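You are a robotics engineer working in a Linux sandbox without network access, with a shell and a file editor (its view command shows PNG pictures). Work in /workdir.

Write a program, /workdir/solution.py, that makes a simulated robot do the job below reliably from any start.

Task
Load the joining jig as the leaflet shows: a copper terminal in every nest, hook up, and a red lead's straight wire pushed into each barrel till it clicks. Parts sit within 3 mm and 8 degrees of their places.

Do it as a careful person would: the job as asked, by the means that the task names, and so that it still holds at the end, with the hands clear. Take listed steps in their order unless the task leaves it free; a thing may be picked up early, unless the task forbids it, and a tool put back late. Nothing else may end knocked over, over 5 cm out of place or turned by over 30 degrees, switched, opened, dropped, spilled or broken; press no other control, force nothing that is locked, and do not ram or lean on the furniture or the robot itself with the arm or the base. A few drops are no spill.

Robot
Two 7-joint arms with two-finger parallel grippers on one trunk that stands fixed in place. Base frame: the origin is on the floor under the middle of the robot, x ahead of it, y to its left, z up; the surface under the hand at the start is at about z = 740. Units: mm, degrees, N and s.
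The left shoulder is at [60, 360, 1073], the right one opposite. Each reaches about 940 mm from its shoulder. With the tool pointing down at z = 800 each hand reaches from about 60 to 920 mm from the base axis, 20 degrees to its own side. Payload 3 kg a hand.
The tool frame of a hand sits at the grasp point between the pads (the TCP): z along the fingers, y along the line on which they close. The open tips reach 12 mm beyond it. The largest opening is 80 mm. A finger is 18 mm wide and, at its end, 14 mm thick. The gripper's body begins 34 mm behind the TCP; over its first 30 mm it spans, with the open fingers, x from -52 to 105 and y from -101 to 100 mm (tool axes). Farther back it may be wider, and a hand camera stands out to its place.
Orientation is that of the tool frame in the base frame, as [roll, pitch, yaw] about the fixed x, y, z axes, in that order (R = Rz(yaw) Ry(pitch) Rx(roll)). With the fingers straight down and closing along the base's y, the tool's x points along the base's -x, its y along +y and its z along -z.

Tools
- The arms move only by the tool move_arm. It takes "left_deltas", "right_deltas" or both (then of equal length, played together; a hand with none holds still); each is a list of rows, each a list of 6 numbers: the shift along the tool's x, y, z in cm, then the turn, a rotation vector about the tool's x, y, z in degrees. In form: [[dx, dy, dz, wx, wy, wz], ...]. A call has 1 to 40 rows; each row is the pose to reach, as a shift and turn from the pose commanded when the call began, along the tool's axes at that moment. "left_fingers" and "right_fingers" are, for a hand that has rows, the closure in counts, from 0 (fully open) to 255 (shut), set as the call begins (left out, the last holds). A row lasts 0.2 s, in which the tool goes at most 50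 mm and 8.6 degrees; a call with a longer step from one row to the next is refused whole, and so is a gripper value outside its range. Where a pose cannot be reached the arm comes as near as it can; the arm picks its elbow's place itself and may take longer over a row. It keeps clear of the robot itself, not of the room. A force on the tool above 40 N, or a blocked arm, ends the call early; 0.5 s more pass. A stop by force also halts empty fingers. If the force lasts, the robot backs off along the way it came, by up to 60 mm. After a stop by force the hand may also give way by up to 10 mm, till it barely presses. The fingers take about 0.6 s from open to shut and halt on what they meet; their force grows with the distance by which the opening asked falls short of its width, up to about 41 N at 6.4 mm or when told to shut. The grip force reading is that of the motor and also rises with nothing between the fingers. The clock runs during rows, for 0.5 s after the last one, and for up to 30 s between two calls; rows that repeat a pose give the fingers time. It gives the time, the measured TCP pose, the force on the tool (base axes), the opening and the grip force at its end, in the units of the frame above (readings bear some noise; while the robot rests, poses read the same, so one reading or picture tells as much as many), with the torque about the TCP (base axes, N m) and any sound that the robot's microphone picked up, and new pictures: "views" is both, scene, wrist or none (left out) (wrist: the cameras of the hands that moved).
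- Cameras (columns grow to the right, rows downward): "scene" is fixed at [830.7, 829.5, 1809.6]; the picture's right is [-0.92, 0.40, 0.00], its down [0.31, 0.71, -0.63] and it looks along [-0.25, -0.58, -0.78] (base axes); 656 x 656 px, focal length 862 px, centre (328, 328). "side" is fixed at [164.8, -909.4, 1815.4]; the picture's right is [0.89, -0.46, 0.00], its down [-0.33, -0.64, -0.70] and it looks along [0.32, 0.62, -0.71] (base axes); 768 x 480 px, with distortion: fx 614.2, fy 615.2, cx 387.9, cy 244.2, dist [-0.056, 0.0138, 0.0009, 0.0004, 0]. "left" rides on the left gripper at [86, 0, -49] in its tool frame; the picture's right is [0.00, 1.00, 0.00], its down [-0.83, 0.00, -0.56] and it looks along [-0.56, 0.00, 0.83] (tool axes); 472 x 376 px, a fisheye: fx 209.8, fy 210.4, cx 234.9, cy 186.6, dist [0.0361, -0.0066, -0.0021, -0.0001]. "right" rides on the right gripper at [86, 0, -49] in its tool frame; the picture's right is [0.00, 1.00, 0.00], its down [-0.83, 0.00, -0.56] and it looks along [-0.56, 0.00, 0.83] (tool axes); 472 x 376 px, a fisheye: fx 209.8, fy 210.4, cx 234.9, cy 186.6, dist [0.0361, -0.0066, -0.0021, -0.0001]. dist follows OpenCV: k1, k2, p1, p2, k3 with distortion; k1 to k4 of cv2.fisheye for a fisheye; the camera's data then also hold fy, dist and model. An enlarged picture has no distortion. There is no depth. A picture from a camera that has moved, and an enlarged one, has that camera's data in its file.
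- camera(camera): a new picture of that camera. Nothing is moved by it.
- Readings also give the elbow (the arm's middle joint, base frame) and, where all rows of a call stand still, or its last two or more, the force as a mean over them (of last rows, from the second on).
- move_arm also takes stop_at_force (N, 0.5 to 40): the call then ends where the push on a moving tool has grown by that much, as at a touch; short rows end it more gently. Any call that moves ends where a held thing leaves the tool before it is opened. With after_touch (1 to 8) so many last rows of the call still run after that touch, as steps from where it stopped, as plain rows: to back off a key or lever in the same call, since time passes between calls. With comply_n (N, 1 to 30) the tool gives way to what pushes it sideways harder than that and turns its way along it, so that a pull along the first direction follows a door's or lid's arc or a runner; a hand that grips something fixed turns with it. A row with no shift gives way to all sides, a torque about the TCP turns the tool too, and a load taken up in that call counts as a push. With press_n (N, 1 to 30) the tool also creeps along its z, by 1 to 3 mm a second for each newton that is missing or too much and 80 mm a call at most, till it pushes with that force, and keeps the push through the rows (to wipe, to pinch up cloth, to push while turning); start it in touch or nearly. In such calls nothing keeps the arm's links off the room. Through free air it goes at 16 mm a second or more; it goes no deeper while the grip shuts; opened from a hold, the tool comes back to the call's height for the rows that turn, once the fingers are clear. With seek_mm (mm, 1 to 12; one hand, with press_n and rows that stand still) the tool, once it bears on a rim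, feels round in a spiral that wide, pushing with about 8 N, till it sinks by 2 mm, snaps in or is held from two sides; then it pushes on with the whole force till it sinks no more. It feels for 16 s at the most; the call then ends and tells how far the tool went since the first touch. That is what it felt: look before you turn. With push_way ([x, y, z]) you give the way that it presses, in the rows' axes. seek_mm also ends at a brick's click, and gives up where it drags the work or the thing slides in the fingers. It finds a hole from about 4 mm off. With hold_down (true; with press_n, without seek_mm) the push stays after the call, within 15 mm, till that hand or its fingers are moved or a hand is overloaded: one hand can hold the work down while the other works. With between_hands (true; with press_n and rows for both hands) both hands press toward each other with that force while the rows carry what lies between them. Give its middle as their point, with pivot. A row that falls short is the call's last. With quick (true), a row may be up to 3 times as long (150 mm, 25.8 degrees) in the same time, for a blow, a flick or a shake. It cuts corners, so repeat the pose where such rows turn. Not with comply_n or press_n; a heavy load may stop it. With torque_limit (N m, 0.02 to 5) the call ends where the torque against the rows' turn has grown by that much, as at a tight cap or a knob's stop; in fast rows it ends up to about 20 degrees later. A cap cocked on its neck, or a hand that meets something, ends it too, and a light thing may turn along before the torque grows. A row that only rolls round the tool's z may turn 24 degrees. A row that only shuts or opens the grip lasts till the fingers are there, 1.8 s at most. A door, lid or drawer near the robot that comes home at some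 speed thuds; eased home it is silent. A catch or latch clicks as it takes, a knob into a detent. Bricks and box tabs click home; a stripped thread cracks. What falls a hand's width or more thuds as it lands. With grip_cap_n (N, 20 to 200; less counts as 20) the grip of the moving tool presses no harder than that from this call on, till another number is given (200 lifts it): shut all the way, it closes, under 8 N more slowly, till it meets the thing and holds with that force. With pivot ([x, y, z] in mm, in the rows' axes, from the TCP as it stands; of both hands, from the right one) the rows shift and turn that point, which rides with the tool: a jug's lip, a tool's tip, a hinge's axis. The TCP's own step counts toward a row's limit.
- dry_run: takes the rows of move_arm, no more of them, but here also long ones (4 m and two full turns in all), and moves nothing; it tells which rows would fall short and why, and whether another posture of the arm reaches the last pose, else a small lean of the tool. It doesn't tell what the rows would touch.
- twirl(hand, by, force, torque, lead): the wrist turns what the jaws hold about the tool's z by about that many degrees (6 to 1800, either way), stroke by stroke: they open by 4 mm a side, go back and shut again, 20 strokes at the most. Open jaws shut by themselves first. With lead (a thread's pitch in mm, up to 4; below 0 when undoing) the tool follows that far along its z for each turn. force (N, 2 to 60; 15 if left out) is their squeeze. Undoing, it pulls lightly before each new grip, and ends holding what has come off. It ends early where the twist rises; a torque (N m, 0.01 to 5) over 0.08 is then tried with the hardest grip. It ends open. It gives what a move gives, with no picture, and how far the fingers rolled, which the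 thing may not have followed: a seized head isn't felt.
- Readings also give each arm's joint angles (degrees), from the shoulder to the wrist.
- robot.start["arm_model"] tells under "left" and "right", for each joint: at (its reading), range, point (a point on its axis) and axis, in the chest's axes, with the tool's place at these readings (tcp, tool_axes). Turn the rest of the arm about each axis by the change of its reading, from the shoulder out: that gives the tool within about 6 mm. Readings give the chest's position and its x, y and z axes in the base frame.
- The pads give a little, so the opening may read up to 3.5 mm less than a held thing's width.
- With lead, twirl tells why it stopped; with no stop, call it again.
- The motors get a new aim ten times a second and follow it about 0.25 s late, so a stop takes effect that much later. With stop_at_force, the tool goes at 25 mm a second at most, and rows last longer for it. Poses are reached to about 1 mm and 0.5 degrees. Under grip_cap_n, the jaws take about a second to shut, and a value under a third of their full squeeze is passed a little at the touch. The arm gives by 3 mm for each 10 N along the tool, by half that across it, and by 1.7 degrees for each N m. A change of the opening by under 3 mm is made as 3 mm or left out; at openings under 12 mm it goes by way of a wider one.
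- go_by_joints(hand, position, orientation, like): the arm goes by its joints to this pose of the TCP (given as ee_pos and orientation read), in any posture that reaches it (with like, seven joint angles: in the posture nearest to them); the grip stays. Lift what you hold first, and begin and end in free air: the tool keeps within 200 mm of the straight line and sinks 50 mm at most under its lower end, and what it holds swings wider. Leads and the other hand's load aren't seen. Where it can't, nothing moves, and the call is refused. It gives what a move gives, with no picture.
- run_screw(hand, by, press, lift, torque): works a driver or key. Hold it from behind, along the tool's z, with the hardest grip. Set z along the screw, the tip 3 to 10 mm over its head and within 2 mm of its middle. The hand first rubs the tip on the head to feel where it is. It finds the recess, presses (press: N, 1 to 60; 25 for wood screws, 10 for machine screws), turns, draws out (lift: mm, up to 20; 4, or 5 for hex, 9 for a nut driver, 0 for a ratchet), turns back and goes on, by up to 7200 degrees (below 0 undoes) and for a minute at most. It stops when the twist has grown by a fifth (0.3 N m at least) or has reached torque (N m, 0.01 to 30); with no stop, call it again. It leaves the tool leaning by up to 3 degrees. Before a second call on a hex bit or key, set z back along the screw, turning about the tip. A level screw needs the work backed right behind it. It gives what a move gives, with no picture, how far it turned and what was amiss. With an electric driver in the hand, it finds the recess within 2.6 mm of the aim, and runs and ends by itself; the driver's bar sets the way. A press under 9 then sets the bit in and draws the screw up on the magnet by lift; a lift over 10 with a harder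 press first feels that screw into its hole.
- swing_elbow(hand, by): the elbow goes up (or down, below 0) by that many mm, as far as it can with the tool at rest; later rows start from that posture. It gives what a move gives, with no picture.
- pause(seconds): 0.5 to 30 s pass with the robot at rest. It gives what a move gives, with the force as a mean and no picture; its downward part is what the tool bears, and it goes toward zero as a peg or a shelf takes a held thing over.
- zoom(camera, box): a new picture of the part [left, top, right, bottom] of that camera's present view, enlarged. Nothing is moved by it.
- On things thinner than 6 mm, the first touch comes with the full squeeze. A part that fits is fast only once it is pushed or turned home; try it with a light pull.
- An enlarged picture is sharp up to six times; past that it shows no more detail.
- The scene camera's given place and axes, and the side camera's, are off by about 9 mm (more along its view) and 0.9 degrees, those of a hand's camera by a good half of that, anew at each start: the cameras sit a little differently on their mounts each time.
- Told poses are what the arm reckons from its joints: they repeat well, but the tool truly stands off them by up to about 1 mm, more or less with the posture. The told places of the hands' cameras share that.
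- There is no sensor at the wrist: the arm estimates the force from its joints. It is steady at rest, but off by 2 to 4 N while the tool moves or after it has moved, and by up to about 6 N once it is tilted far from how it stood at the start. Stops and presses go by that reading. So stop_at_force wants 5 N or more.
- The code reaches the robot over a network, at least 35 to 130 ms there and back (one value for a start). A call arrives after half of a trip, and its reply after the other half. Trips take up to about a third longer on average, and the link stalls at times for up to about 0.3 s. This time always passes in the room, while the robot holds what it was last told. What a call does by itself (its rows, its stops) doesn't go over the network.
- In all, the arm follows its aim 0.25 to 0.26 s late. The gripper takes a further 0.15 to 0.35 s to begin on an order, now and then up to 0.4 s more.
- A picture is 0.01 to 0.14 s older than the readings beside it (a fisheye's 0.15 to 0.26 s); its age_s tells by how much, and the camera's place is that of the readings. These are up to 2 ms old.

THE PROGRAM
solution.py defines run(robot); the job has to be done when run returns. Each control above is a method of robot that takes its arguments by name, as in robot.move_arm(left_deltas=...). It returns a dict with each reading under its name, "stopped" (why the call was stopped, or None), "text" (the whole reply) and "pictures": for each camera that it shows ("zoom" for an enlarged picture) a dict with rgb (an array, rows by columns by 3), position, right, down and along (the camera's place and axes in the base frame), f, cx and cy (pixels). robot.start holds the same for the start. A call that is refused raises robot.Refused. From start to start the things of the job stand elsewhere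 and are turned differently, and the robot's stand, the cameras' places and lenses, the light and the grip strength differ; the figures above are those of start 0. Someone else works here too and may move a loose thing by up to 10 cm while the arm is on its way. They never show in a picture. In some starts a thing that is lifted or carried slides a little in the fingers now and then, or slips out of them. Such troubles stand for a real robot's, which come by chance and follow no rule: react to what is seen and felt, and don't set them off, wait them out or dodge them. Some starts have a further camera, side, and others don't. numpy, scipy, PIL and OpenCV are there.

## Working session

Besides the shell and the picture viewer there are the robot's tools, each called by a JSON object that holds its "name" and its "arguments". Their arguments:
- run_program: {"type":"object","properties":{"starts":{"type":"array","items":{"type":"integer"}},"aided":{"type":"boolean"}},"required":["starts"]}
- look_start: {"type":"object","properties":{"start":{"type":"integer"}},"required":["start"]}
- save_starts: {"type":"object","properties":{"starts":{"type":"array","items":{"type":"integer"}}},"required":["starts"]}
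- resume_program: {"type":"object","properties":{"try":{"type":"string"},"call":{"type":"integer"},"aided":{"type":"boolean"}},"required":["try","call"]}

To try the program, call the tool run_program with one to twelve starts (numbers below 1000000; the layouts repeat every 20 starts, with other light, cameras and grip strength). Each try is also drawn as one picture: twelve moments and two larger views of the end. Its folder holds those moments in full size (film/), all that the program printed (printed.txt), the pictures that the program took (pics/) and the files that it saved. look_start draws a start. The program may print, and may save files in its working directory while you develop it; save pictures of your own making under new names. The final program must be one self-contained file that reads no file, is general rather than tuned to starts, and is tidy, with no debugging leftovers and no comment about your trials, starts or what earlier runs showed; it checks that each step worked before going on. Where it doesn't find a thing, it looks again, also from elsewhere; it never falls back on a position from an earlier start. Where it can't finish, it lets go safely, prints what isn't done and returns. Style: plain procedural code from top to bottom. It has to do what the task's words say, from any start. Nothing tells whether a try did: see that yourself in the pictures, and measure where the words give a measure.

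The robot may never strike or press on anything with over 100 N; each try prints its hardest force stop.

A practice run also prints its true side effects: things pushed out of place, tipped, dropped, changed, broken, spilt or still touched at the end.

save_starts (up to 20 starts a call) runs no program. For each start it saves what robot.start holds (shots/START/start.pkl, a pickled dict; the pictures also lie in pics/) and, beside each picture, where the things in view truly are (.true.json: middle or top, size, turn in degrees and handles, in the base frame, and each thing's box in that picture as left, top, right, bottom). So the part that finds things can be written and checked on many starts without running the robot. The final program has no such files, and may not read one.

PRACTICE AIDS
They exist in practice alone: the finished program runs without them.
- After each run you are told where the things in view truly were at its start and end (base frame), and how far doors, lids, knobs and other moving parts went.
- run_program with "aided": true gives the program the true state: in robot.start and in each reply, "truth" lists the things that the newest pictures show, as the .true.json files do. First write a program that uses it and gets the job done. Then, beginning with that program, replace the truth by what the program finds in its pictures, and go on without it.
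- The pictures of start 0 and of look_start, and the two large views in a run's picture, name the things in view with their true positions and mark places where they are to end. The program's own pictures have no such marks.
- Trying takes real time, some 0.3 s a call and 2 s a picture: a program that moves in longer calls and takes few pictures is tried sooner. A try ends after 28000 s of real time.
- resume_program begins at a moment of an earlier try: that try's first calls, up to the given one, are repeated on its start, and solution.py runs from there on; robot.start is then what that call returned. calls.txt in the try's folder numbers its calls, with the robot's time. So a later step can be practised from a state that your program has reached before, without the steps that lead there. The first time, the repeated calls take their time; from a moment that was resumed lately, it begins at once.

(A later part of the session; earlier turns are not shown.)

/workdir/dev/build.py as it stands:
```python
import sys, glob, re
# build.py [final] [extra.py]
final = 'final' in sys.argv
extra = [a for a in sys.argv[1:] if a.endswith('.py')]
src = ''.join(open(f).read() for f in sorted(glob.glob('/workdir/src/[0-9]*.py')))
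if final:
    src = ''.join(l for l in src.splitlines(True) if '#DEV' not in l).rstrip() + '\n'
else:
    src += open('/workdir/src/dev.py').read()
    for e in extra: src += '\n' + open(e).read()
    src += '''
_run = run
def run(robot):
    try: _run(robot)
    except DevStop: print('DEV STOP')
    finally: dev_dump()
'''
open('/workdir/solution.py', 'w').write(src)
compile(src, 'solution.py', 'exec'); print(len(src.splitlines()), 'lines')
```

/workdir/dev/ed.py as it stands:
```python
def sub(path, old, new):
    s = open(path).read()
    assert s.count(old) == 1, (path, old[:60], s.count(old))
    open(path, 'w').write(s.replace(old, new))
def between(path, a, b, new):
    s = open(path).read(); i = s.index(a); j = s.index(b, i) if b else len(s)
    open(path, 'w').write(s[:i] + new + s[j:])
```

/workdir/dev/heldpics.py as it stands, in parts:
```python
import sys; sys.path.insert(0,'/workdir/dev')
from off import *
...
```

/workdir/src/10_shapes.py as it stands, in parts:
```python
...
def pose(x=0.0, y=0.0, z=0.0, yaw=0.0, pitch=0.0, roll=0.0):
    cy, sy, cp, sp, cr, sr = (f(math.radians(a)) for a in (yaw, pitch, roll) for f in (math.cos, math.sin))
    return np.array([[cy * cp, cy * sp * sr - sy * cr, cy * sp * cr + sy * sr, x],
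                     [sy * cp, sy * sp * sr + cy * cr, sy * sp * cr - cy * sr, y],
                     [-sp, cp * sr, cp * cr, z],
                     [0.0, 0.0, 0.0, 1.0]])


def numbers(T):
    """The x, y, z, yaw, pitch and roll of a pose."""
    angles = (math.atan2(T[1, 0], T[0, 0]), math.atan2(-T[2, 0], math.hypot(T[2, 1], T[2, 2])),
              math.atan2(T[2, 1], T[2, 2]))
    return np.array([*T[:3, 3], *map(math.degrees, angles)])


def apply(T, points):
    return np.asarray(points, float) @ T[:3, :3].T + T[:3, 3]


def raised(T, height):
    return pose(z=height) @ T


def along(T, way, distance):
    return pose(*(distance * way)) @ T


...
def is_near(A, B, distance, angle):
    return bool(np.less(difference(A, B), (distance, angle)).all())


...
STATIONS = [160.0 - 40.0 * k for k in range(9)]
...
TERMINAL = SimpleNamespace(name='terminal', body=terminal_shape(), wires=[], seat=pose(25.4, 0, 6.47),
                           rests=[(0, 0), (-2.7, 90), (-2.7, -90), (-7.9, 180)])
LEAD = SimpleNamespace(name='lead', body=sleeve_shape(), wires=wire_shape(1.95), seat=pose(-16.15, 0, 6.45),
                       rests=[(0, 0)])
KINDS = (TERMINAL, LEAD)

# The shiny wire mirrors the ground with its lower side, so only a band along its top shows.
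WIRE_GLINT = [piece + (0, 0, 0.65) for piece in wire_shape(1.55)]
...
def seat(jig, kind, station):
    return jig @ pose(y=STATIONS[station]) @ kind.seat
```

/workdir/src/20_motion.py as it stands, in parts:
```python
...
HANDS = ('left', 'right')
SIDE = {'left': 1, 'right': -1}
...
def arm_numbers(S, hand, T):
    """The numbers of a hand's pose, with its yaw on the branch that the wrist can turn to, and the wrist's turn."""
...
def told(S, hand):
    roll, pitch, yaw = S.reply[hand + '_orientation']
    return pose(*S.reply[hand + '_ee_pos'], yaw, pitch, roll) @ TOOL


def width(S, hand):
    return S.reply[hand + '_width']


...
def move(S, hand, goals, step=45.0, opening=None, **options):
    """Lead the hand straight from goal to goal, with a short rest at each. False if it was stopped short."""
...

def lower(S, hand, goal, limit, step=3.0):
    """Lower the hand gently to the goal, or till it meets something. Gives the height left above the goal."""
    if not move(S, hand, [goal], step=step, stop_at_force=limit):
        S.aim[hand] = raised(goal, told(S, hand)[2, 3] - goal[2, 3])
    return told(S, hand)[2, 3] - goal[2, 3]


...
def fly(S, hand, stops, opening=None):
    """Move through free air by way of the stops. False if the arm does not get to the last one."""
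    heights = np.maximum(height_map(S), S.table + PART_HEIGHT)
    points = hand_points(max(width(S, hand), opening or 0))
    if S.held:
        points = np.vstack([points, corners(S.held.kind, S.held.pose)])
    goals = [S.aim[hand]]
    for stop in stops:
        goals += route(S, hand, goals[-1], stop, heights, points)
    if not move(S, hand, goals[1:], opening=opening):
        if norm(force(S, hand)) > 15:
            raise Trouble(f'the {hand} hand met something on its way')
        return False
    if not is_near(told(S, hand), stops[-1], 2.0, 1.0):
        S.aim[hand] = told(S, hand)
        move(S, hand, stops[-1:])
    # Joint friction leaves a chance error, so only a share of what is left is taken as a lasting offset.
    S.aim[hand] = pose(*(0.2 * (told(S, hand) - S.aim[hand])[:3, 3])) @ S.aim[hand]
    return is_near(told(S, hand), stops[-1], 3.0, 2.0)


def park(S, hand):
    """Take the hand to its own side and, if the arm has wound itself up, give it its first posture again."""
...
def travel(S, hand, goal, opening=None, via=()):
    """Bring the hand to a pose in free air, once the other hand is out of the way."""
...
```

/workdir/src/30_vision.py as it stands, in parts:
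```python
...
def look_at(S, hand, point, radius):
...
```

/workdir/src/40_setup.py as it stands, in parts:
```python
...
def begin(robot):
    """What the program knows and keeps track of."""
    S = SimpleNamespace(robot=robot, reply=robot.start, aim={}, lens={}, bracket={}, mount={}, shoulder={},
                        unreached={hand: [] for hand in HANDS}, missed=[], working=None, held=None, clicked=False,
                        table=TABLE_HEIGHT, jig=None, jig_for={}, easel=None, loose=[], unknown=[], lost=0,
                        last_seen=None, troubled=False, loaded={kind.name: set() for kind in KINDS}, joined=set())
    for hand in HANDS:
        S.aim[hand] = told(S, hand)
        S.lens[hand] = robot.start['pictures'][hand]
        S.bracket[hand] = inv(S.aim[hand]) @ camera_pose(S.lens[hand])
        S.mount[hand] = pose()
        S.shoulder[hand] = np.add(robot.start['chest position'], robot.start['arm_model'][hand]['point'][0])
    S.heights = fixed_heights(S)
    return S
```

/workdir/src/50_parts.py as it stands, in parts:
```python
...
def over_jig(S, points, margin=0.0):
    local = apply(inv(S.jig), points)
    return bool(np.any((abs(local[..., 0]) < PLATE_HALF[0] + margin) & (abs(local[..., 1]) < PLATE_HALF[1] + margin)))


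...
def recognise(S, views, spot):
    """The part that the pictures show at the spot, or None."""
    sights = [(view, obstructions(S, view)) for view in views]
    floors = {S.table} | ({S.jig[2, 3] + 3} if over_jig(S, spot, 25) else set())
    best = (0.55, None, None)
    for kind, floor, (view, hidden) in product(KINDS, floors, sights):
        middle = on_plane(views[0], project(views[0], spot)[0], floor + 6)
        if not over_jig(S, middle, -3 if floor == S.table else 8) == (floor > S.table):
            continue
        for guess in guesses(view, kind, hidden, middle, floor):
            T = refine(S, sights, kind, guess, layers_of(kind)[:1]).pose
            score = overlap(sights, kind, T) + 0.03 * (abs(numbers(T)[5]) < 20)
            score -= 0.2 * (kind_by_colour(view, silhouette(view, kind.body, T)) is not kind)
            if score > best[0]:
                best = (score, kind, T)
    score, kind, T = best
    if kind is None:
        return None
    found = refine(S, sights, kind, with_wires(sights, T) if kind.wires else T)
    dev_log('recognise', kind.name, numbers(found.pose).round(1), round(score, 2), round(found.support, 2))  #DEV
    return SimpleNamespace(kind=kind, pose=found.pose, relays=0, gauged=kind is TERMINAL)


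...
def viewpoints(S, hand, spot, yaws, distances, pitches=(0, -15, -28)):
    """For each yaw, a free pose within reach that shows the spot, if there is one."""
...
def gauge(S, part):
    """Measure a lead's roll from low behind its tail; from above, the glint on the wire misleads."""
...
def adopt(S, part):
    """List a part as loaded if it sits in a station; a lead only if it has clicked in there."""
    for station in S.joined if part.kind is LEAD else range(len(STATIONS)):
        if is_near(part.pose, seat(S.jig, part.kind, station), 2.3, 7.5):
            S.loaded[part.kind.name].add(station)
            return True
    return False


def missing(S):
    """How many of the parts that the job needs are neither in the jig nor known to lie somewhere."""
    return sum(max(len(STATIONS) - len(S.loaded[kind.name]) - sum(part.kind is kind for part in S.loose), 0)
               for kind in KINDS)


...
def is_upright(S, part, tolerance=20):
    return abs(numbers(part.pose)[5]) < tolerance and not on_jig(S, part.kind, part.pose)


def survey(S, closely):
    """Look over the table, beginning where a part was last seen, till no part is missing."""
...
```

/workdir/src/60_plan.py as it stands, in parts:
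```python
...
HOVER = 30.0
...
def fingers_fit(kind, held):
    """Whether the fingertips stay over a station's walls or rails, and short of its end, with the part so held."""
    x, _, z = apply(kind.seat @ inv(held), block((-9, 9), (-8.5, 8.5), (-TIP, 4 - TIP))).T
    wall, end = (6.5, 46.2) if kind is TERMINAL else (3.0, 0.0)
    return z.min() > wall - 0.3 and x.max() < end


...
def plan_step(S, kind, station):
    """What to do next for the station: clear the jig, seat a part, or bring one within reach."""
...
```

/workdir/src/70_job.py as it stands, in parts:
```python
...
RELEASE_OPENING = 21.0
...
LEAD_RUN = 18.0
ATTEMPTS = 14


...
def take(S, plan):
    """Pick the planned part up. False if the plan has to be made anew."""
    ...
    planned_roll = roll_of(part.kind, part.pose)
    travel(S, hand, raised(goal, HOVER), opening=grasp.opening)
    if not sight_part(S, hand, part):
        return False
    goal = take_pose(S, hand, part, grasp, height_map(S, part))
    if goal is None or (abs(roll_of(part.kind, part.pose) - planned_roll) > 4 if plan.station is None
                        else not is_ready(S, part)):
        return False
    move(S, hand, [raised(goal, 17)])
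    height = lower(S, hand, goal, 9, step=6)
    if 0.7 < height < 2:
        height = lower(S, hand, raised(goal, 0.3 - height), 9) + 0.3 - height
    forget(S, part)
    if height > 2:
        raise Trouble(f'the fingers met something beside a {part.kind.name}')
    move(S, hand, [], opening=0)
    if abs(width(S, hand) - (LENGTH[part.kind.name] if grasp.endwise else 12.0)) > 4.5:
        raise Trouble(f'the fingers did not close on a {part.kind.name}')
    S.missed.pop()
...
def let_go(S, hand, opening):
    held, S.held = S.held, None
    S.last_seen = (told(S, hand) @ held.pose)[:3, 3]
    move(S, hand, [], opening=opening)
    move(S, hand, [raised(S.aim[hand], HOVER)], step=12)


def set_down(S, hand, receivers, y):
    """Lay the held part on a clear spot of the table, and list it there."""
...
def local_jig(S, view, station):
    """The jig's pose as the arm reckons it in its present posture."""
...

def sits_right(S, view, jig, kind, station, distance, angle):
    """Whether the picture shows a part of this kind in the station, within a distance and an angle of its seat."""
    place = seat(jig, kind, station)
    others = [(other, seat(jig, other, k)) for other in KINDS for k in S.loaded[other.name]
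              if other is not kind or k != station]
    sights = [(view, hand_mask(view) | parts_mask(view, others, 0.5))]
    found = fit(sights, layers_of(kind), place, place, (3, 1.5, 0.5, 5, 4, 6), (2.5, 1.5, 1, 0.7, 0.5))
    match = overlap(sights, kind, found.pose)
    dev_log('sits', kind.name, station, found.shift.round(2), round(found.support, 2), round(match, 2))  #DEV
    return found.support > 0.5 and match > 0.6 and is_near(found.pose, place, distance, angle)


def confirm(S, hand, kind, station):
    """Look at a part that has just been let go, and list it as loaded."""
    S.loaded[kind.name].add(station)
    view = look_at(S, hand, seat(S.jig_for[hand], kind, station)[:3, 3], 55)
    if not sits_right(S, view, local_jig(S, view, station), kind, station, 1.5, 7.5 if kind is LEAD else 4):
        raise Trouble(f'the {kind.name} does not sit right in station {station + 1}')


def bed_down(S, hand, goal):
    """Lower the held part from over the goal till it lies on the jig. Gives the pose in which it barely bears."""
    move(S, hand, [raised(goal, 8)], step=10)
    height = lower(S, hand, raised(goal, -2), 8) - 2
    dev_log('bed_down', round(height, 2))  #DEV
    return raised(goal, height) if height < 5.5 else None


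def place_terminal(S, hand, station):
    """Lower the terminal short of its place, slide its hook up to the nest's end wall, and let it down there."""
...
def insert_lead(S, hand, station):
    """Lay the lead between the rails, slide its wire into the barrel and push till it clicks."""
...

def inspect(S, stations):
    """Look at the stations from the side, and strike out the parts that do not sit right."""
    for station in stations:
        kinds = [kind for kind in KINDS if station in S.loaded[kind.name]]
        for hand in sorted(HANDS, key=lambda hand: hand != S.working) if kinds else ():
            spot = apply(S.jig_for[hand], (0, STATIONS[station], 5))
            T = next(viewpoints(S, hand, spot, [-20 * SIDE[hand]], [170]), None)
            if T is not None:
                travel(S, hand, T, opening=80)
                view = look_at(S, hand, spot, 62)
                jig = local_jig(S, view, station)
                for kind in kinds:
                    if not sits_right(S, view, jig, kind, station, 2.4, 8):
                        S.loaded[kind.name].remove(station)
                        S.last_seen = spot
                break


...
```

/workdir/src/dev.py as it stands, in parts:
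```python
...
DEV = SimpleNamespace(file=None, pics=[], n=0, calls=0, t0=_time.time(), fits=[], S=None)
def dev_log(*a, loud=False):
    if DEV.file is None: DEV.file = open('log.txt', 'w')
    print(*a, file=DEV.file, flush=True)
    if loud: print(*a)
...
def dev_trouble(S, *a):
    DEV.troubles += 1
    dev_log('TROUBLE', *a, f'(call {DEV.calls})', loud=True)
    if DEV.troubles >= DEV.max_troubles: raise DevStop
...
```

```bash
cd /workdir; cat > /tmp/e1.py <<'EOF'
import sys; sys.path.insert(0,'/workdir/dev')
from ed import *
M='/workdir/src/20_motion.py'; J='/workdir/src/70_job.py'; P='/workdir/src/60_plan.py'; F='/workdir/src/50_parts.py'
sub(M,'''def lower(S, hand, goal, limit, step=3.0):''','''def trim(S, hand, share):
    """Take a share of the hand's distance from its aim as a lasting offset; the rest comes and goes with friction."""
    S.aim[hand] = pose(*(share * (told(S, hand) - S.aim[hand])[:3, 3])) @ S.aim[hand]


def lower(S, hand, goal, limit, step=3.0):''')
sub(M,'''    # Joint friction leaves a chance error, so only a share of what is left is taken as a lasting offset.
    S.aim[hand] = pose(*(0.2 * (told(S, hand) - S.aim[hand])[:3, 3])) @ S.aim[hand]
''','''    trim(S, hand, 0.2)
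''')
sub(J,'''    move(S, hand, [raised(goal, 17)])
''','''    move(S, hand, [raised(goal, 17)])
    trim(S, hand, 0.7)
''')
sub(J,'''    move(S, hand, [raised(goal, 8)], step=10)
''','''    move(S, hand, [raised(goal, 8)], step=10)
    trim(S, hand, 0.7)
''')
sub(P,'z.min() > wall - 0.3','z.min() > wall - 1.8')
sub(J,'''def sits_right(S, view, jig, kind, station, distance, angle):
    """Whether the picture shows a part of this kind in the station, within a distance and an angle of its seat."""''','''def sits_right(S, view, jig, kind, station):
    """Whether the picture shows a part of this kind on its seat in the station."""''')
sub(J,'(3, 1.5, 0.5, 5, 4, 6)','(3, 1.5, 0.5, 5, 2.5, 5)')
sub(J,'is_near(found.pose, place, distance, angle)','is_near(found.pose, place, *SEAT_TOLERANCE)')
sub(J,'kind, station, 1.5, 7.5 if kind is LEAD else 4):','kind, station):')
sub(J,'sits_right(S, view, jig, kind, station, 2.4, 8)','sits_right(S, view, jig, kind, station)')
sub(F,'seat(S.jig, part.kind, station), 2.3, 7.5)','seat(S.jig, part.kind, station), *SEAT_TOLERANCE)')
sub('/workdir/src/10_shapes.py','''KINDS = (TERMINAL, LEAD)
''','''KINDS = (TERMINAL, LEAD)
SEAT_TOLERANCE = (2.4, 7.5)
''')
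sub(F,'''    return SimpleNamespace(kind=kind, pose=found.pose, relays=0, gauged=kind is TERMINAL)
''','''    if found.support < 0.35:
        return None
    return SimpleNamespace(kind=kind, pose=found.pose, relays=0, gauged=kind is TERMINAL)
''')
EOF
python3 /tmp/e1.py; grep -h recognise runs/014*/log.txt runs/013*/log.txt | awk '{print $(NF)}' | sort -n | head -20 | tr '\n' ' '; echo; grep -h "^held [tl]" runs/014*/log.txt | grep -v tight | awk '{print $(NF)}' | sort -n | head -30 | tr '\n' ' '; ls dev; cat dev/t3.py | head -60
```

```text
0.05 0.59 0.65 0.66 0.66 0.66 0.66 0.67 0.67 0.67 0.67 0.67 0.67 0.69 0.71 0.75 0.79 0.8 0.81 0.82 
0.77 0.77 0.78 0.79 0.79 0.79 0.79 0.8 0.8 0.8 0.81 0.81 0.81 0.81 0.82 0.82 0.82 0.82 0.82 0.82 0.82 0.82 0.82 0.82 0.83 0.83 0.83 0.83 0.83 0.83 base.py
build.py
cal0.py
e1.py
e2.py
e3.py
e4.py
ed.py
ev.py
fitjig.py
fitpart.py
geo.py
heldpics.py
lay.py
mont.py
off.py
rect.py
t1.py
t2.py
t3.py
tails.py
x1.py
x2.py
x3.py
x4.py
def rear_look(S, hand, T, label):
    yaw = numbers(T)[3]
    travel(S, hand, viewpoint(S, hand, T[:3, 3], yaw, 150, -30), opening=60)
    view = look_at(S, hand, apply(T, (-10, 0, 0)), 40)
    others = [p for p in S.loose if norm(p.pose[:3, 3] - T[:3, 3]) > 10]
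    f = fit([(view, hand_mask(view))], layers_of(LEAD), T, levelled(T), (5, 5, 0.15, 15, 0.3, 10), (3, 2, 1.5, 1, 0.7, 0.5))
    tr = DEV.pics[-1]['truth']
    dev_log('REAR', label, 'pic', DEV.n, numbers(f.pose).round(1), round(f.support, 2), str(tr)[:0], loud=True)

def run(robot):
    S = begin(robot)
    park(S, 'right')
    for hand in HANDS:
        calibrate(S, hand)
    survey(S, False)
    leads = sorted([p for p in S.loose if p.kind is LEAD], key=lambda p: p.pose[0, 3])
    for k, part in enumerate(leads[:5]):
        rear_look(S, 'right', part.pose, f'{k} fresh')
        for rep in range(2):
            plan = None
            for _ in range(4):
                plan = plan_relay(S, [part], HANDS, -200 + 90 * k)
                if take(S, plan): break
            set_down(S, plan.hand, HANDS, -200 + 90 * k)
            part = S.loose[-1]
            dev_log('  hover roll', numbers(part.pose).round(1), loud=True)
            rear_look(S, 'right', part.pose, f'{k} relayed')
    for st in (8, 7, 6):
        load(S, TERMINAL, st); load(S, LEAD, st)
        rear_look(S, 'right', seat(S.jig_for['right'], LEAD, st), f'seated {st}')
    hand = 'right'
    for st, turn in ((8, 10), (7, -10)):
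        T = seat(S.jig_for[hand], LEAD, st)
        g = seating_grasps(LEAD)[0]
        G = raised(grasp_pose(LEAD, T, g), 0.6)
        A, B = (T @ pose(roll=a) @ inv(T) @ G for a in (-turn / 2, turn / 2))
        travel(S, hand, raised(A, 25), opening=21)
        lower(S, hand, A, 9); move(S, hand, [], opening=0)
        move(S, hand, [G, B], step=1)
        dev_log('twist moment', S.reply['right_moment'], loud=True)
        look_at(S, hand, T[:3, 3], 50)
        move(S, hand, [], opening=21); move(S, hand, [raised(B, 25)])
        rear_look(S, hand, T, f'twisted {st} {turn}')
    park(S, S.working)
```

```bash
cd /workdir; cat > /tmp/e2.py <<'EOF'
import sys; sys.path.insert(0,'/workdir/dev')
from ed import *
M='/workdir/src/20_motion.py'; J='/workdir/src/70_job.py'; P='/workdir/src/60_plan.py'; F='/workdir/src/50_parts.py'; U='/workdir/src/40_setup.py'
between(J,'def inspect(S, stations):',None,'''def inspect(S, station):
    """Look at a station from the side, and strike out the parts that do not sit right."""
    kinds = [kind for kind in KINDS if station in S.loaded[kind.name]]
    for hand in sorted(HANDS, key=lambda hand: hand != S.working) if kinds else ():
        spot = apply(S.jig_for[hand], (0, STATIONS[station], 5))
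        T = next(viewpoints(S, hand, spot, [-20 * SIDE[hand]], [170]), None)
        if T is not None:
            travel(S, hand, T, opening=80)
            view = look_at(S, hand, spot, 62)
            jig = local_jig(S, view, station)
            for kind in kinds:
                if not sits_right(S, view, jig, kind, station):
                    S.loaded[kind.name].remove(station)
                    S.last_seen = spot
            return


# ---------------------------------------------------------------- the job

ORDER = [(TERMINAL, 0), (LEAD, 0), *product(KINDS, range(1, len(STATIONS)))]
ROUNDS, TRIES, STEPS, MOST_TROUBLES = 3, 7, 12, 45


def load(S, kind, station):
    """Get one part into one station, by as many steps as it takes."""
    for _ in range(STEPS):
        if missing(S) > S.lost:
            survey(S, closely=True)
        if station in S.loaded[kind.name] or (kind is LEAD and station not in S.loaded[TERMINAL.name]):
            return
        for part in S.loose:
            if part.kind is kind and not part.gauged and is_upright(S, part, 50):
                gauge(S, part)
        plan = plan_step(S, kind, station)
        if not plan:
            return
        dev_log('PLAN', kind.name, station, plan.hand, numbers(plan.part.pose).round(0), 'direct' if plan.station is not None else 'relay', {k: v for k, v in vars(plan.grasp).items() if k in ('point', 'turn', 'pitch', 'roll', 'opening')})  #DEV
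        if not take(S, plan):
            continue
        if plan.station is None:
            set_down(S, plan.hand, plan.receivers, plan.y)
        elif kind is TERMINAL:
            place_terminal(S, plan.hand, station)
        else:
            insert_lead(S, plan.hand, station)


def recover(S):
    """After a step that failed: empty the hand, and see again what is where on the jig."""
    hand = S.working
    if hand is not None and S.aim[hand][2, 3] < S.table + 70:
        if S.held is None:
            move(S, hand, [], opening=max(width(S, hand) + 9, RELEASE_OPENING))
        move(S, hand, [raised(S.aim[hand], HOVER)], step=12)
    place = S.aim[hand][:3, 3] if S.held else S.last_seen
    y = apply(inv(S.jig), place)[1] if place is not None else 0
    if S.held:
        set_down(S, hand, HANDS, y)
    for station, other in enumerate(STATIONS):
        if place is not None and over_jig(S, place, 60) and abs(other - y) < 70:
            inspect(S, station)
    S.troubled = False


def persist(S, step, *arguments):
    """Try a step till it goes through, putting things in order after each trouble. False if it never does."""
    for _ in range(min(TRIES, MOST_TROUBLES - S.troubles)):
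        try:
            if S.troubled:
                recover(S)
            step(S, *arguments)
            return True
        except Trouble as trouble:
            print(f'Trouble: {trouble}.')
            dev_trouble(S, step.__name__, *[getattr(a, 'name', a) for a in arguments], trouble)  #DEV
            S.troubled, S.troubles = True, S.troubles + 1
    return False


def retire(S):
    """Leave the hands empty and clear of the work."""
    hand = S.working
    try:
        if S.held:
            lower(S, hand, raised(S.aim[hand], S.table - S.aim[hand][2, 3]), 6)
            let_go(S, hand, S.held.opening)
        if hand is not None:
            park(S, hand)
    except Trouble as trouble:
        print(f'Trouble: {trouble}.')


def run(robot):
    S = begin(robot)
    if persist(S, park, 'right') and all(persist(S, calibrate, hand) for hand in HANDS):
        persist(S, survey, False)
        for _ in range(ROUNDS):
            for kind, station in ORDER:
                persist(S, load, kind, station)
            for station in reversed(range(len(STATIONS))):
                persist(S, inspect, station)
            if all(station in S.loaded[kind.name] for kind, station in ORDER):
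                break
            S.lost, S.missed = 0, []
    retire(S)
    for kind in KINDS:
        empty = [station + 1 for station in range(len(STATIONS)) if station not in S.loaded[kind.name]]
        print(f'Not done: no {kind.name} seated in stations {empty}.' if empty else f'Every {kind.name} is seated.')
''')
sub(J,'ATTEMPTS = 14\n','')
sub(U,"last_seen=None, troubled=False, loaded={kind.name: set() for kind in KINDS}, joined=set())","last_seen=None, troubled=False, troubles=0, loaded={kind.name: set() for kind in KINDS},\n                        joined=set())")
sub('/workdir/src/dev.py',"f'(call {DEV.calls})', loud=True)","f'(call {DEV.calls})')")
EOF
python3 /tmp/e2.py; cat > dev/t4.py <<'EOF'
# fault injection: drop held parts on purpose
import random as _random
DEV.max_troubles, DEV.max_calls = 30, 2200
_arrive = arrive
def arrive(S, hand, station, back):
    if not hasattr(DEV, 'rng'):
        DEV.rng = _random.Random(int(abs(S.jig[0, 3]) * 1000)); DEV.dropped = set()
        DEV.todo = {('terminal', k): m for k, m in zip(DEV.rng.sample(range(9), 3), ('tip', 'way', 'jig'))}
        DEV.todo.update({('lead', k): m for k, m in zip(DEV.rng.sample(range(9), 3), ('tip', 'way', 'jig'))})
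    mode = DEV.todo.pop((S.held.kind.name, station), None)
    if mode:
        r = DEV.rng
        kind, jig = S.held.kind, S.jig_for[hand]
        if mode == 'tip':
            T = raised(S.aim[hand], 45)
            move(S, hand, [T])
            goals = [T @ pose(roll=r.choice((-14, 14)), pitch=r.uniform(-15, 0))]
            move(S, hand, goals)
        else:
            hover = raised(seat(jig, kind, station) @ pose(-back) @ inv(S.held.pose), 17)
            before = along(hover, jig[:3, 0], -95 - apply(inv(jig), hover[:3, 3])[0])
            if mode == 'way':
                a, b = arm_numbers(S, hand, S.aim[hand])[0], arm_numbers(S, hand, before)[0]
                v = a + (b - a) * r.uniform(0.2, 0.9); v[2] = S.table + 48
                travel(S, hand, pose(*v))
            else:
                travel(S, hand, along(raised(hover, r.uniform(0, 8)), jig[:3, 0], -r.uniform(0, 50)), via=[before])
        dev_log('INJECT', mode, kind.name, numbers(told(S, hand) @ S.held.pose).round(0), loud=True)
        held = S.held; S.held = None
        move(S, hand, [], opening=30)
        S.held = held
        move(S, hand, [], opening=0)
    return _arrive(S, hand, station, back)
EOF
python3 dev/build.py dev/t4.py
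```

```text
1682 lines
```

{"name": "run_program", "arguments": {"starts": [26,27,28,29,30,31]}}

```text
start 26: the program ran to its end; ended at 955 s after 754 calls; force stops 0; side effects: none; picture: runs/015_start26/film.png
truly, at the start (base frame, mm): large copper terminal middle [543.0, 153.0, 747.0], turned -63.0 degrees; large copper terminal middle [572.0, 321.0, 747.0], turned -73.0 degrees; large copper terminal middle [561.0, 419.0, 747.0], turned -82.0 degrees; large copper terminal middle [803.0, 204.0, 747.0], turned -88.0 degrees; large copper terminal middle [693.0, 318.0, 747.0], turned -100.0 degrees; large copper terminal middle [682.0, 448.0, 747.0], turned -94.0 degrees; large copper terminal middle [778.0, 266.0, 747.0], turned -110.0 degrees; large copper terminal middle [785.0, 341.0, 747.0], turned -63.0 degrees; large copper terminal middle [749.0, 425.0, 747.0], turned -121.0 degrees; thick red lead middle [513.0, -163.0, 746.0], turned -115.0 degrees; thick red lead middle [605.0, -282.0, 746.0], turned -109.0 degrees; thick red lead middle [646.0, -374.0, 746.0], turned -97.0 degrees; thick red lead middle [656.0, -225.0, 746.0], turned -92.0 degrees; thick red lead middle [814.0, -176.0, 746.0], turned -106.0 degrees; thick red lead middle [735.0, -241.0, 746.0], turned -104.0 degrees; thick red lead middle [857.0, -230.0, 746.0], turned -74.0 degrees
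truly, at the end (base frame, mm): large copper terminal middle [704.0, -90.0, 759.0], turned -90.0 degrees; large copper terminal middle [704.0, -10.0, 759.0], turned -90.0 degrees; large copper terminal middle [704.0, 30.0, 759.0], turned -90.0 degrees; large copper terminal middle [704.0, 71.0, 759.0], turned -90.0 degrees; large copper terminal middle [704.0, -50.0, 759.0], turned -90.0 degrees; large copper terminal middle [704.0, 150.0, 759.0], turned -90.0 degrees; large copper terminal middle [704.0, -130.0, 759.0], turned -90.0 degrees; large copper terminal middle [704.0, 110.0, 759.0], turned -90.0 degrees; large copper terminal middle [704.0, 191.0, 759.0], turned -90.0 degrees; thick red lead middle [665.0, 188.0, 757.0], turned -90.0 degrees; thick red lead middle [665.0, 28.0, 757.0], turned -90.0 degrees; thick red lead middle [665.0, 148.0, 757.0], turned -90.0 degrees; thick red lead middle [665.0, -12.0, 757.0], turned -90.0 degrees; thick red lead middle [665.0, 108.0, 757.0], turned -90.0 degrees; thick red lead middle [665.0, 69.0, 757.0], turned -90.0 degrees; thick red lead middle [665.0, -91.0, 757.0], turned -90.0 degrees
Trouble: the part slipped out of the fingers.
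INJECT jig terminal [685.  70. 779.  -0.  -0.   0.]
Trouble: the part slipped out of the fingers.
INJECT way terminal [602. 101. 772.  -2.  -0.  -0.]
Trouble: the part slipped out of the fingers.
Trouble: the part slipped out of the fingers.
INJECT tip terminal [556.  73. 789.  -1.  -5.  14.]
Trouble: the part slipped out of the fingers.
INJECT way lead [637.  26. 778.  -1.  -0.  -0.]
Trouble: the part slipped out of the fingers.
INJECT tip lead [ 854. -225.  792.   18.   -9.   13.]
Trouble: the part slipped out of the fingers.
INJECT jig lead [ 637. -129.  774.    0.   -0.    0.]
Trouble: the part slipped out of the fingers.
Every terminal is seated.
Every lead is seated.
real time 710 cpu 47 calls 754 pictures 208 clock 955.1

start 27: the program ran to its end; ended at 950 s after 708 calls; force stops 0; side effects: none; picture: runs/015_start27/film.png
truly, at the start (base frame, mm): large copper terminal middle [438.0, 135.0, 747.0], turned -127.0 degrees; large copper terminal middle [682.0, 157.0, 747.0], turned -127.0 degrees; large copper terminal middle [434.0, 285.0, 747.0], turned -61.0 degrees; large copper terminal middle [586.0, 244.0, 747.0], turned -94.0 degrees; large copper terminal middle [560.0, 302.0, 747.0], turned -120.0 degrees; large copper terminal middle [628.0, 371.0, 747.0], turned -87.0 degrees; large copper terminal middle [649.0, 272.0, 747.0], turned -126.0 degrees; large copper terminal middle [645.0, 223.0, 747.0], turned -112.0 degrees; large copper terminal middle [829.0, 312.0, 747.0], turned -114.0 degrees; thick red lead middle [419.0, -231.0, 746.0], turned -112.0 degrees; thick red lead middle [502.0, -268.0, 746.0], turned -66.0 degrees; thick red lead middle [419.0, -386.0, 746.0], turned -79.0 degrees; thick red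 lead middle [713.0, -158.0, 746.0], turned -129.0 degrees; thick red lead middle [545.0, -363.0, 746.0], turned -126.0 degrees; thick red lead middle [626.0, -397.0, 746.0], turned -69.0 degrees; thick red lead middle [739.0, -226.0, 746.0], turned -75.0 degrees
truly, at the end (base frame, mm): large copper terminal middle [604.0, -140.0, 759.0], turned -90.0 degrees; large copper terminal middle [604.0, -60.0, 759.0], turned -90.0 degrees; large copper terminal middle [604.0, -20.0, 759.0], turned -90.0 degrees; large copper terminal middle [604.0, 20.0, 759.0], turned -90.0 degrees; large copper terminal middle [604.0, 100.0, 759.0], turned -90.0 degrees; large copper terminal middle [604.0, 140.0, 759.0], turned -90.0 degrees; large copper terminal middle [604.0, -180.0, 759.0], turned -90.0 degrees; large copper terminal middle [604.0, 60.0, 759.0], turned -90.0 degrees; large copper terminal middle [604.0, -100.0, 759.0], turned -90.0 degrees; thick red lead middle [565.0, -22.0, 756.0], turned -90.0 degrees; thick red lead middle [565.0, -142.0, 757.0], turned -90.0 degrees; thick red lead middle [565.0, 18.0, 757.0], turned -90.0 degrees; thick red lead middle [565.0, -182.0, 757.0], turned -90.0 degrees; thick red lead middle [565.0, 58.0, 757.0], turned -90.0 degrees; thick red lead middle [565.0, 98.0, 757.0], turned -90.0 degrees; thick red lead middle [565.0, -62.0, 757.0], turned -90.0 degrees
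INJECT way terminal [509. 135. 774.  -7.   0.   0.]
Trouble: the part slipped out of the fingers.
INJECT jig terminal [577.  20. 779.   0.  -0.   0.]
Trouble: the part slipped out of the fingers.
INJECT tip terminal [440. 137. 788. -37.  -8.  14.]
Trouble: the part slipped out of the fingers.
INJECT tip lead [ 734. -221.  791.   14.   -1.   14.]
Trouble: the part slipped out of the fingers.
INJECT way lead [484. -70. 779.   5.  -0.   0.]
Trouble: the part slipped out of the fingers.
INJECT jig lead [522. -60. 780.   0.  -0.  -0.]
Trouble: the part slipped out of the fingers.
Every terminal is seated.
Every lead is seated.
real time 706 cpu 43 calls 708 pictures 193 clock 950.0

start 28: the program ran to its end; ended at 1146 s after 922 calls; force stops 0; side effects: none; picture: runs/015_start28/film.png
truly, at the start (base frame, mm): large copper terminal middle [483.0, 138.0, 747.0], turned -85.0 degrees; large copper terminal middle [431.0, 203.0, 747.0], turned -97.0 degrees; large copper terminal middle [516.0, 263.0, 747.0], turned -99.0 degrees; large copper terminal middle [648.0, 240.0, 747.0], turned -109.0 degrees; large copper terminal middle [542.0, 329.0, 747.0], turned -106.0 degrees; large copper terminal middle [628.0, 356.0, 747.0], turned -84.0 degrees; large copper terminal middle [723.0, 160.0, 747.0], turned -92.0 degrees; large copper terminal middle [772.0, 274.0, 747.0], turned -76.0 degrees; large copper terminal middle [801.0, 326.0, 747.0], turned -94.0 degrees; thick red lead middle [481.0, -265.0, 746.0], turned -123.0 degrees; thick red lead middle [420.0, -337.0, 746.0], turned -83.0 degrees; thick red lead middle [503.0, -386.0, 746.0], turned -106.0 degrees; thick red lead middle [693.0, -202.0, 746.0], turned -116.0 degrees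; thick red lead middle [642.0, -341.0, 746.0], turned -114.0 degrees; thick red lead middle [634.0, -405.0, 746.0], turned -95.0 degrees; thick red lead middle [702.0, -276.0, 746.0], turned -85.0 degrees
truly, at the end (base frame, mm): large copper terminal middle [604.0, -140.0, 759.0], turned -90.0 degrees; large copper terminal middle [604.0, -20.0, 759.0], turned -90.0 degrees; large copper terminal middle [604.0, -180.0, 759.0], turned -90.0 degrees; large copper terminal middle [604.0, 20.0, 759.0], turned -90.0 degrees; large copper terminal middle [604.0, -60.0, 759.0], turned -90.0 degrees; large copper terminal middle [604.0, -100.0, 759.0], turned -90.0 degrees; large copper terminal middle [604.0, 60.0, 759.0], turned -90.0 degrees; large copper terminal middle [604.0, 100.0, 759.0], turned -90.0 degrees; large copper terminal middle [604.0, 141.0, 759.0], turned -90.0 degrees; thick red lead middle [565.0, -102.0, 757.0], turned -90.0 degrees; thick red lead middle [565.0, -62.0, 757.0], turned -90.0 degrees; thick red lead middle [565.0, 18.0, 757.0], turned -90.0 degrees; thick red lead middle [565.0, -22.0, 757.0], turned -90.0 degrees; thick red lead middle [565.0, 99.0, 757.0], turned -90.0 degrees; thick red lead middle [565.0, -141.0, 757.0], turned -90.0 degrees; thick red lead middle [565.0, 58.0, 757.0], turned -90.0 degrees
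Trouble: the part slipped out of the fingers.
INJECT jig lead [539. 140. 777.  -0.  -0.   0.]
Trouble: the part slipped out of the fingers.
Trouble: the part slipped out of the fingers.
INJECT jig terminal [556.  20. 778.   1.   0.   0.]
Trouble: the part slipped out of the fingers.
Trouble: the part slipped out of the fingers.
INJECT way terminal [ 469. -100.  773.   -0.   -0.    0.]
Trouble: the part slipped out of the fingers.
INJECT tip lead [ 633. -405.  792.   -6.   -9.  -14.]
Trouble: the part slipped out of the fingers.
INJECT way lead [ 480. -196.  778.  -20.   -0.    0.]
Trouble: the part slipped out of the fingers.
Trouble: the right arm could not be parked (it found no way there; nothing moved).
Trouble: the right arm could not be parked (it found no way there; nothing moved).
Trouble: the right arm could not be parked (it found no way there; nothing moved).
Trouble: the right arm could not be parked (it found no way there; nothing moved).
Trouble: the right arm could not be parked (it found no way there; nothing moved).
Trouble: the right arm could not be parked (it found no way there; nothing moved).
Trouble: the right arm could not be parked (it found no way there; nothing moved).
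Trouble: the right arm could not be parked (it found no way there; nothing moved).
Trouble: the right arm could not be parked (it found no way there; nothing moved).
Trouble: the right arm could not be parked (it found no way there; nothing moved).
Trouble: the right arm could not be parked (it found no way there; nothing moved).
Trouble: the right arm could not be parked (it found no way there; nothing moved).
Trouble: the right arm could not be parked (it found no way there; nothing moved).
Trouble: the right arm could not be parked (it found no way there; nothing moved).
Every terminal is seated.
Every lead is seated.
real time 858 cpu 45 calls 908 pictures 229 clock 1145.5

start 29: the program ran to its end; ended at 772 s after 591 calls; force stops 0; side effects: none; picture: runs/015_start29/film.png
truly, at the start (base frame, mm): large copper terminal middle [445.0, 152.0, 747.0], turned -95.0 degrees; large copper terminal middle [480.0, 293.0, 747.0], turned -111.0 degrees; large copper terminal middle [523.0, 250.0, 747.0], turned -111.0 degrees; large copper terminal middle [707.0, 162.0, 747.0], turned -85.0 degrees; large copper terminal middle [594.0, 298.0, 747.0], turned -114.0 degrees; large copper terminal middle [588.0, 252.0, 747.0], turned -86.0 degrees; large copper terminal middle [730.0, 131.0, 747.0], turned -93.0 degrees; large copper terminal middle [746.0, 198.0, 747.0], turned -80.0 degrees; large copper terminal middle [785.0, 261.0, 747.0], turned -132.0 degrees; thick red lead middle [440.0, -292.0, 746.0], turned -82.0 degrees; thick red lead middle [437.0, -356.0, 746.0], turned -94.0 degrees; thick red lead middle [543.0, -308.0, 746.0], turned -81.0 degrees; thick red lead middle [690.0, -204.0, 746.0], turned -118.0 degrees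; thick red lead middle [622.0, -341.0, 746.0], turned -110.0 degrees; thick red lead middle [553.0, -392.0, 746.0], turned -109.0 degrees; thick red lead middle [634.0, -273.0, 746.0], turned -47.0 degrees
truly, at the end (base frame, mm): large copper terminal middle [604.0, -20.0, 759.0], turned -90.0 degrees; large copper terminal middle [604.0, 21.0, 759.0], turned -90.0 degrees; large copper terminal middle [604.0, -140.0, 759.0], turned -90.0 degrees; large copper terminal middle [604.0, -100.0, 759.0], turned -90.0 degrees; large copper terminal middle [604.0, 100.0, 759.0], turned -90.0 degrees; large copper terminal middle [604.0, 60.0, 759.0], turned -90.0 degrees; large copper terminal middle [604.0, -60.0, 759.0], turned -91.0 degrees; large copper terminal middle [603.0, -180.0, 759.0], turned -91.0 degrees; large copper terminal middle [604.0, 140.0, 759.0], turned -90.0 degrees; thick red lead middle [565.0, -62.0, 757.0], turned -91.0 degrees; thick red lead middle [565.0, -102.0, 757.0], turned -90.0 degrees; thick red lead middle [565.0, -22.0, 757.0], turned -90.0 degrees; thick red lead middle [565.0, 19.0, 757.0], turned -90.0 degrees; thick red lead middle [565.0, 99.0, 757.0], turned -90.0 degrees; thick red lead middle [565.0, -142.0, 757.0], turned -90.0 degrees; thick red lead middle [565.0, 59.0, 757.0], turned -90.0 degrees
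INJECT tip terminal [747. 201. 789.  11.  -5.  14.]
Trouble: the part slipped out of the fingers.
INJECT jig terminal [570. -20. 778.  -0.   1.  -0.]
Trouble: the part slipped out of the fingers.
INJECT way terminal [ 457. -151.  773.   -2.   -0.   -0.]
Trouble: the part slipped out of the fingers.
INJECT tip lead [ 552. -391.  792.  -19.  -14.  -14.]
Trouble: the part slipped out of the fingers.
INJECT jig lead [543. -59. 779.  -0.  -0.   0.]
Trouble: the part slipped out of the fingers.
INJECT way lead [ 470. -139.  777.   -0.   -0.    1.]
Trouble: the part slipped out of the fingers.
Every terminal is seated.
Not done: no lead seated in stations [9].
real time 585 cpu 37 calls 591 pictures 167 clock 771.6

start 30: the program ran to its end; ended at 902 s after 705 calls; force stops 0; side effects: none; picture: runs/015_start30/film.png
truly, at the start (base frame, mm): large copper terminal middle [583.0, 15.0, 747.0], turned -83.0 degrees; large copper terminal middle [781.0, 70.0, 747.0], turned -98.0 degrees; large copper terminal middle [578.0, 250.0, 747.0], turned -94.0 degrees; large copper terminal middle [647.0, 153.0, 747.0], turned -77.0 degrees; large copper terminal middle [748.0, 179.0, 747.0], turned -74.0 degrees; large copper terminal middle [732.0, 242.0, 747.0], turned -128.0 degrees; large copper terminal middle [817.0, 131.0, 747.0], turned -123.0 degrees; large copper terminal middle [897.0, 188.0, 747.0], turned -60.0 degrees; large copper terminal middle [854.0, 281.0, 747.0], turned -143.0 degrees; thick red lead middle [536.0, -275.0, 746.0], turned -123.0 degrees; thick red lead middle [591.0, -447.0, 746.0], turned -100.0 degrees; thick red lead middle [599.0, -361.0, 746.0], turned -84.0 degrees; thick red lead middle [831.0, -296.0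, 746.0], turned -136.0 degrees; thick red lead middle [679.0, -398.0, 746.0], turned -117.0 degrees; thick red lead middle [692.0, -453.0, 746.0], turned -77.0 degrees; thick red lead middle [769.0, -370.0, 746.0], turned -92.0 degrees
truly, at the end (base frame, mm): large copper terminal middle [704.0, -280.0, 759.0], turned -90.0 degrees; large copper terminal middle [704.0, -40.0, 759.0], turned -90.0 degrees; large copper terminal middle [704.0, -80.0, 759.0], turned -90.0 degrees; large copper terminal middle [704.0, -240.0, 759.0], turned -90.0 degrees; large copper terminal middle [704.0, 0.0, 759.0], turned -90.0 degrees; large copper terminal middle [704.0, -160.0, 759.0], turned -90.0 degrees; large copper terminal middle [704.0, -120.0, 759.0], turned -90.0 degrees; large copper terminal middle [704.0, -200.0, 759.0], turned -90.0 degrees; large copper terminal middle [704.0, 40.0, 759.0], turned -90.0 degrees; thick red lead middle [665.0, -282.0, 757.0], turned -90.0 degrees; thick red lead middle [665.0, -162.0, 757.0], turned -90.0 degrees; thick red lead middle [665.0, -202.0, 757.0], turned -90.0 degrees; thick red lead middle [665.0, -82.0, 757.0], turned -90.0 degrees; thick red lead middle [665.0, -121.0, 757.0], turned -90.0 degrees; thick red lead middle [665.0, -2.0, 757.0], turned -90.0 degrees; thick red lead middle [665.0, -42.0, 757.0], turned -90.0 degrees
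INJECT way terminal [685. 178. 773. -27.  -0.  -0.]
Trouble: the part slipped out of the fingers.
INJECT tip terminal [588.  13. 789.   8. -11. -14.]
Trouble: the part slipped out of the fingers.
INJECT jig terminal [ 700. -160.  774.    0.    0.    0.]
Trouble: the part slipped out of the fingers.
INJECT jig lead [632.   0. 776.  -0.   0.   0.]
Trouble: the part slipped out of the fingers.
Trouble: the part slipped out of the fingers.
INJECT tip lead [ 538. -271.  792.  -33.  -12.   14.]
Trouble: the part slipped out of the fingers.
INJECT way lead [ 577. -281.  777.   -1.   -0.    1.]
Trouble: the part slipped out of the fingers.
Every terminal is seated.
Every lead is seated.
real time 666 cpu 42 calls 705 pictures 191 clock 902.1

start 31: the program ran to its end; ended at 1183 s after 861 calls; force stops 0; side effects: none; picture: runs/015_start31/film.png
truly, at the start (base frame, mm): large copper terminal middle [591.0, 304.0, 747.0], turned -92.0 degrees; large copper terminal middle [659.0, 261.0, 747.0], turned -107.0 degrees; large copper terminal middle [557.0, 432.0, 747.0], turned -78.0 degrees; large copper terminal middle [743.0, 281.0, 747.0], turned -94.0 degrees; large copper terminal middle [627.0, 371.0, 747.0], turned -135.0 degrees; large copper terminal middle [711.0, 347.0, 747.0], turned -107.0 degrees; large copper terminal middle [786.0, 243.0, 747.0], turned -87.0 degrees; large copper terminal middle [892.0, 295.0, 747.0], turned -94.0 degrees; large copper terminal middle [904.0, 352.0, 747.0], turned -146.0 degrees; thick red lead middle [509.0, -169.0, 746.0], turned -93.0 degrees; thick red lead middle [643.0, -284.0, 746.0], turned -96.0 degrees; thick red lead middle [505.0, -253.0, 746.0], turned -106.0 degrees; thick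 red lead middle [604.0, -213.0, 746.0], turned -139.0 degrees; thick red lead middle [742.0, -242.0, 746.0], turned -127.0 degrees; thick red lead middle [641.0, -375.0, 746.0], turned -59.0 degrees; thick red lead middle [803.0, -166.0, 746.0], turned -103.0 degrees
truly, at the end (base frame, mm): large copper terminal middle [704.0, 30.0, 759.0], turned -90.0 degrees; large copper terminal middle [704.0, -10.0, 759.0], turned -90.0 degrees; large copper terminal middle [704.0, 110.0, 759.0], turned -90.0 degrees; large copper terminal middle [704.0, -129.0, 759.0], turned -90.0 degrees; large copper terminal middle [704.0, 71.0, 759.0], turned -90.0 degrees; large copper terminal middle [704.0, 190.0, 759.0], turned -90.0 degrees; large copper terminal middle [704.0, 150.0, 759.0], turned -90.0 degrees; large copper terminal middle [704.0, -90.0, 759.0], turned -90.0 degrees; large copper terminal middle [704.0, -50.0, 759.0], turned -90.0 degrees; thick red lead middle [665.0, -12.0, 757.0], turned -90.0 degrees; thick red lead middle [665.0, 28.0, 757.0], turned -90.0 degrees; thick red lead middle [665.0, -52.0, 757.0], turned -90.0 degrees; thick red lead middle [665.0, 188.0, 757.0], turned -90.0 degrees; thick red lead middle [665.0, 69.0, 757.0], turned -90.0 degrees; thick red lead middle [665.0, -92.0, 757.0], turned -90.0 degrees; thick red lead middle [665.0, 108.0, 757.0], turned -90.0 degrees
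Trouble: the part slipped out of the fingers.
INJECT tip terminal [744. 277. 790.  -5.  -6. -14.]
Trouble: the part slipped out of the fingers.
INJECT way terminal [561. -50. 774.  -0.  -0.  -0.]
Trouble: the part slipped out of the fingers.
INJECT jig terminal [668. -91. 775.  -0.   0.  -0.]
Trouble: the part slipped out of the fingers.
INJECT way lead [589.  54. 777.   4.  -0.  -0.]
Trouble: the part slipped out of the fingers.
INJECT tip lead [ 502. -253.  792.  -16.  -11.  -14.]
Trouble: the part slipped out of the fingers.
INJECT jig lead [599. -50. 780.  -0.   0.  -0.]
Trouble: the part slipped out of the fingers.
RETRY lead 6
RETRY lead 6
RETRY lead 6
Trouble: the lead did not click into barrel 7.
Every terminal is seated.
Every lead is seated.
real time 873 cpu 58 calls 861 pictures 255 clock 1182.8
```

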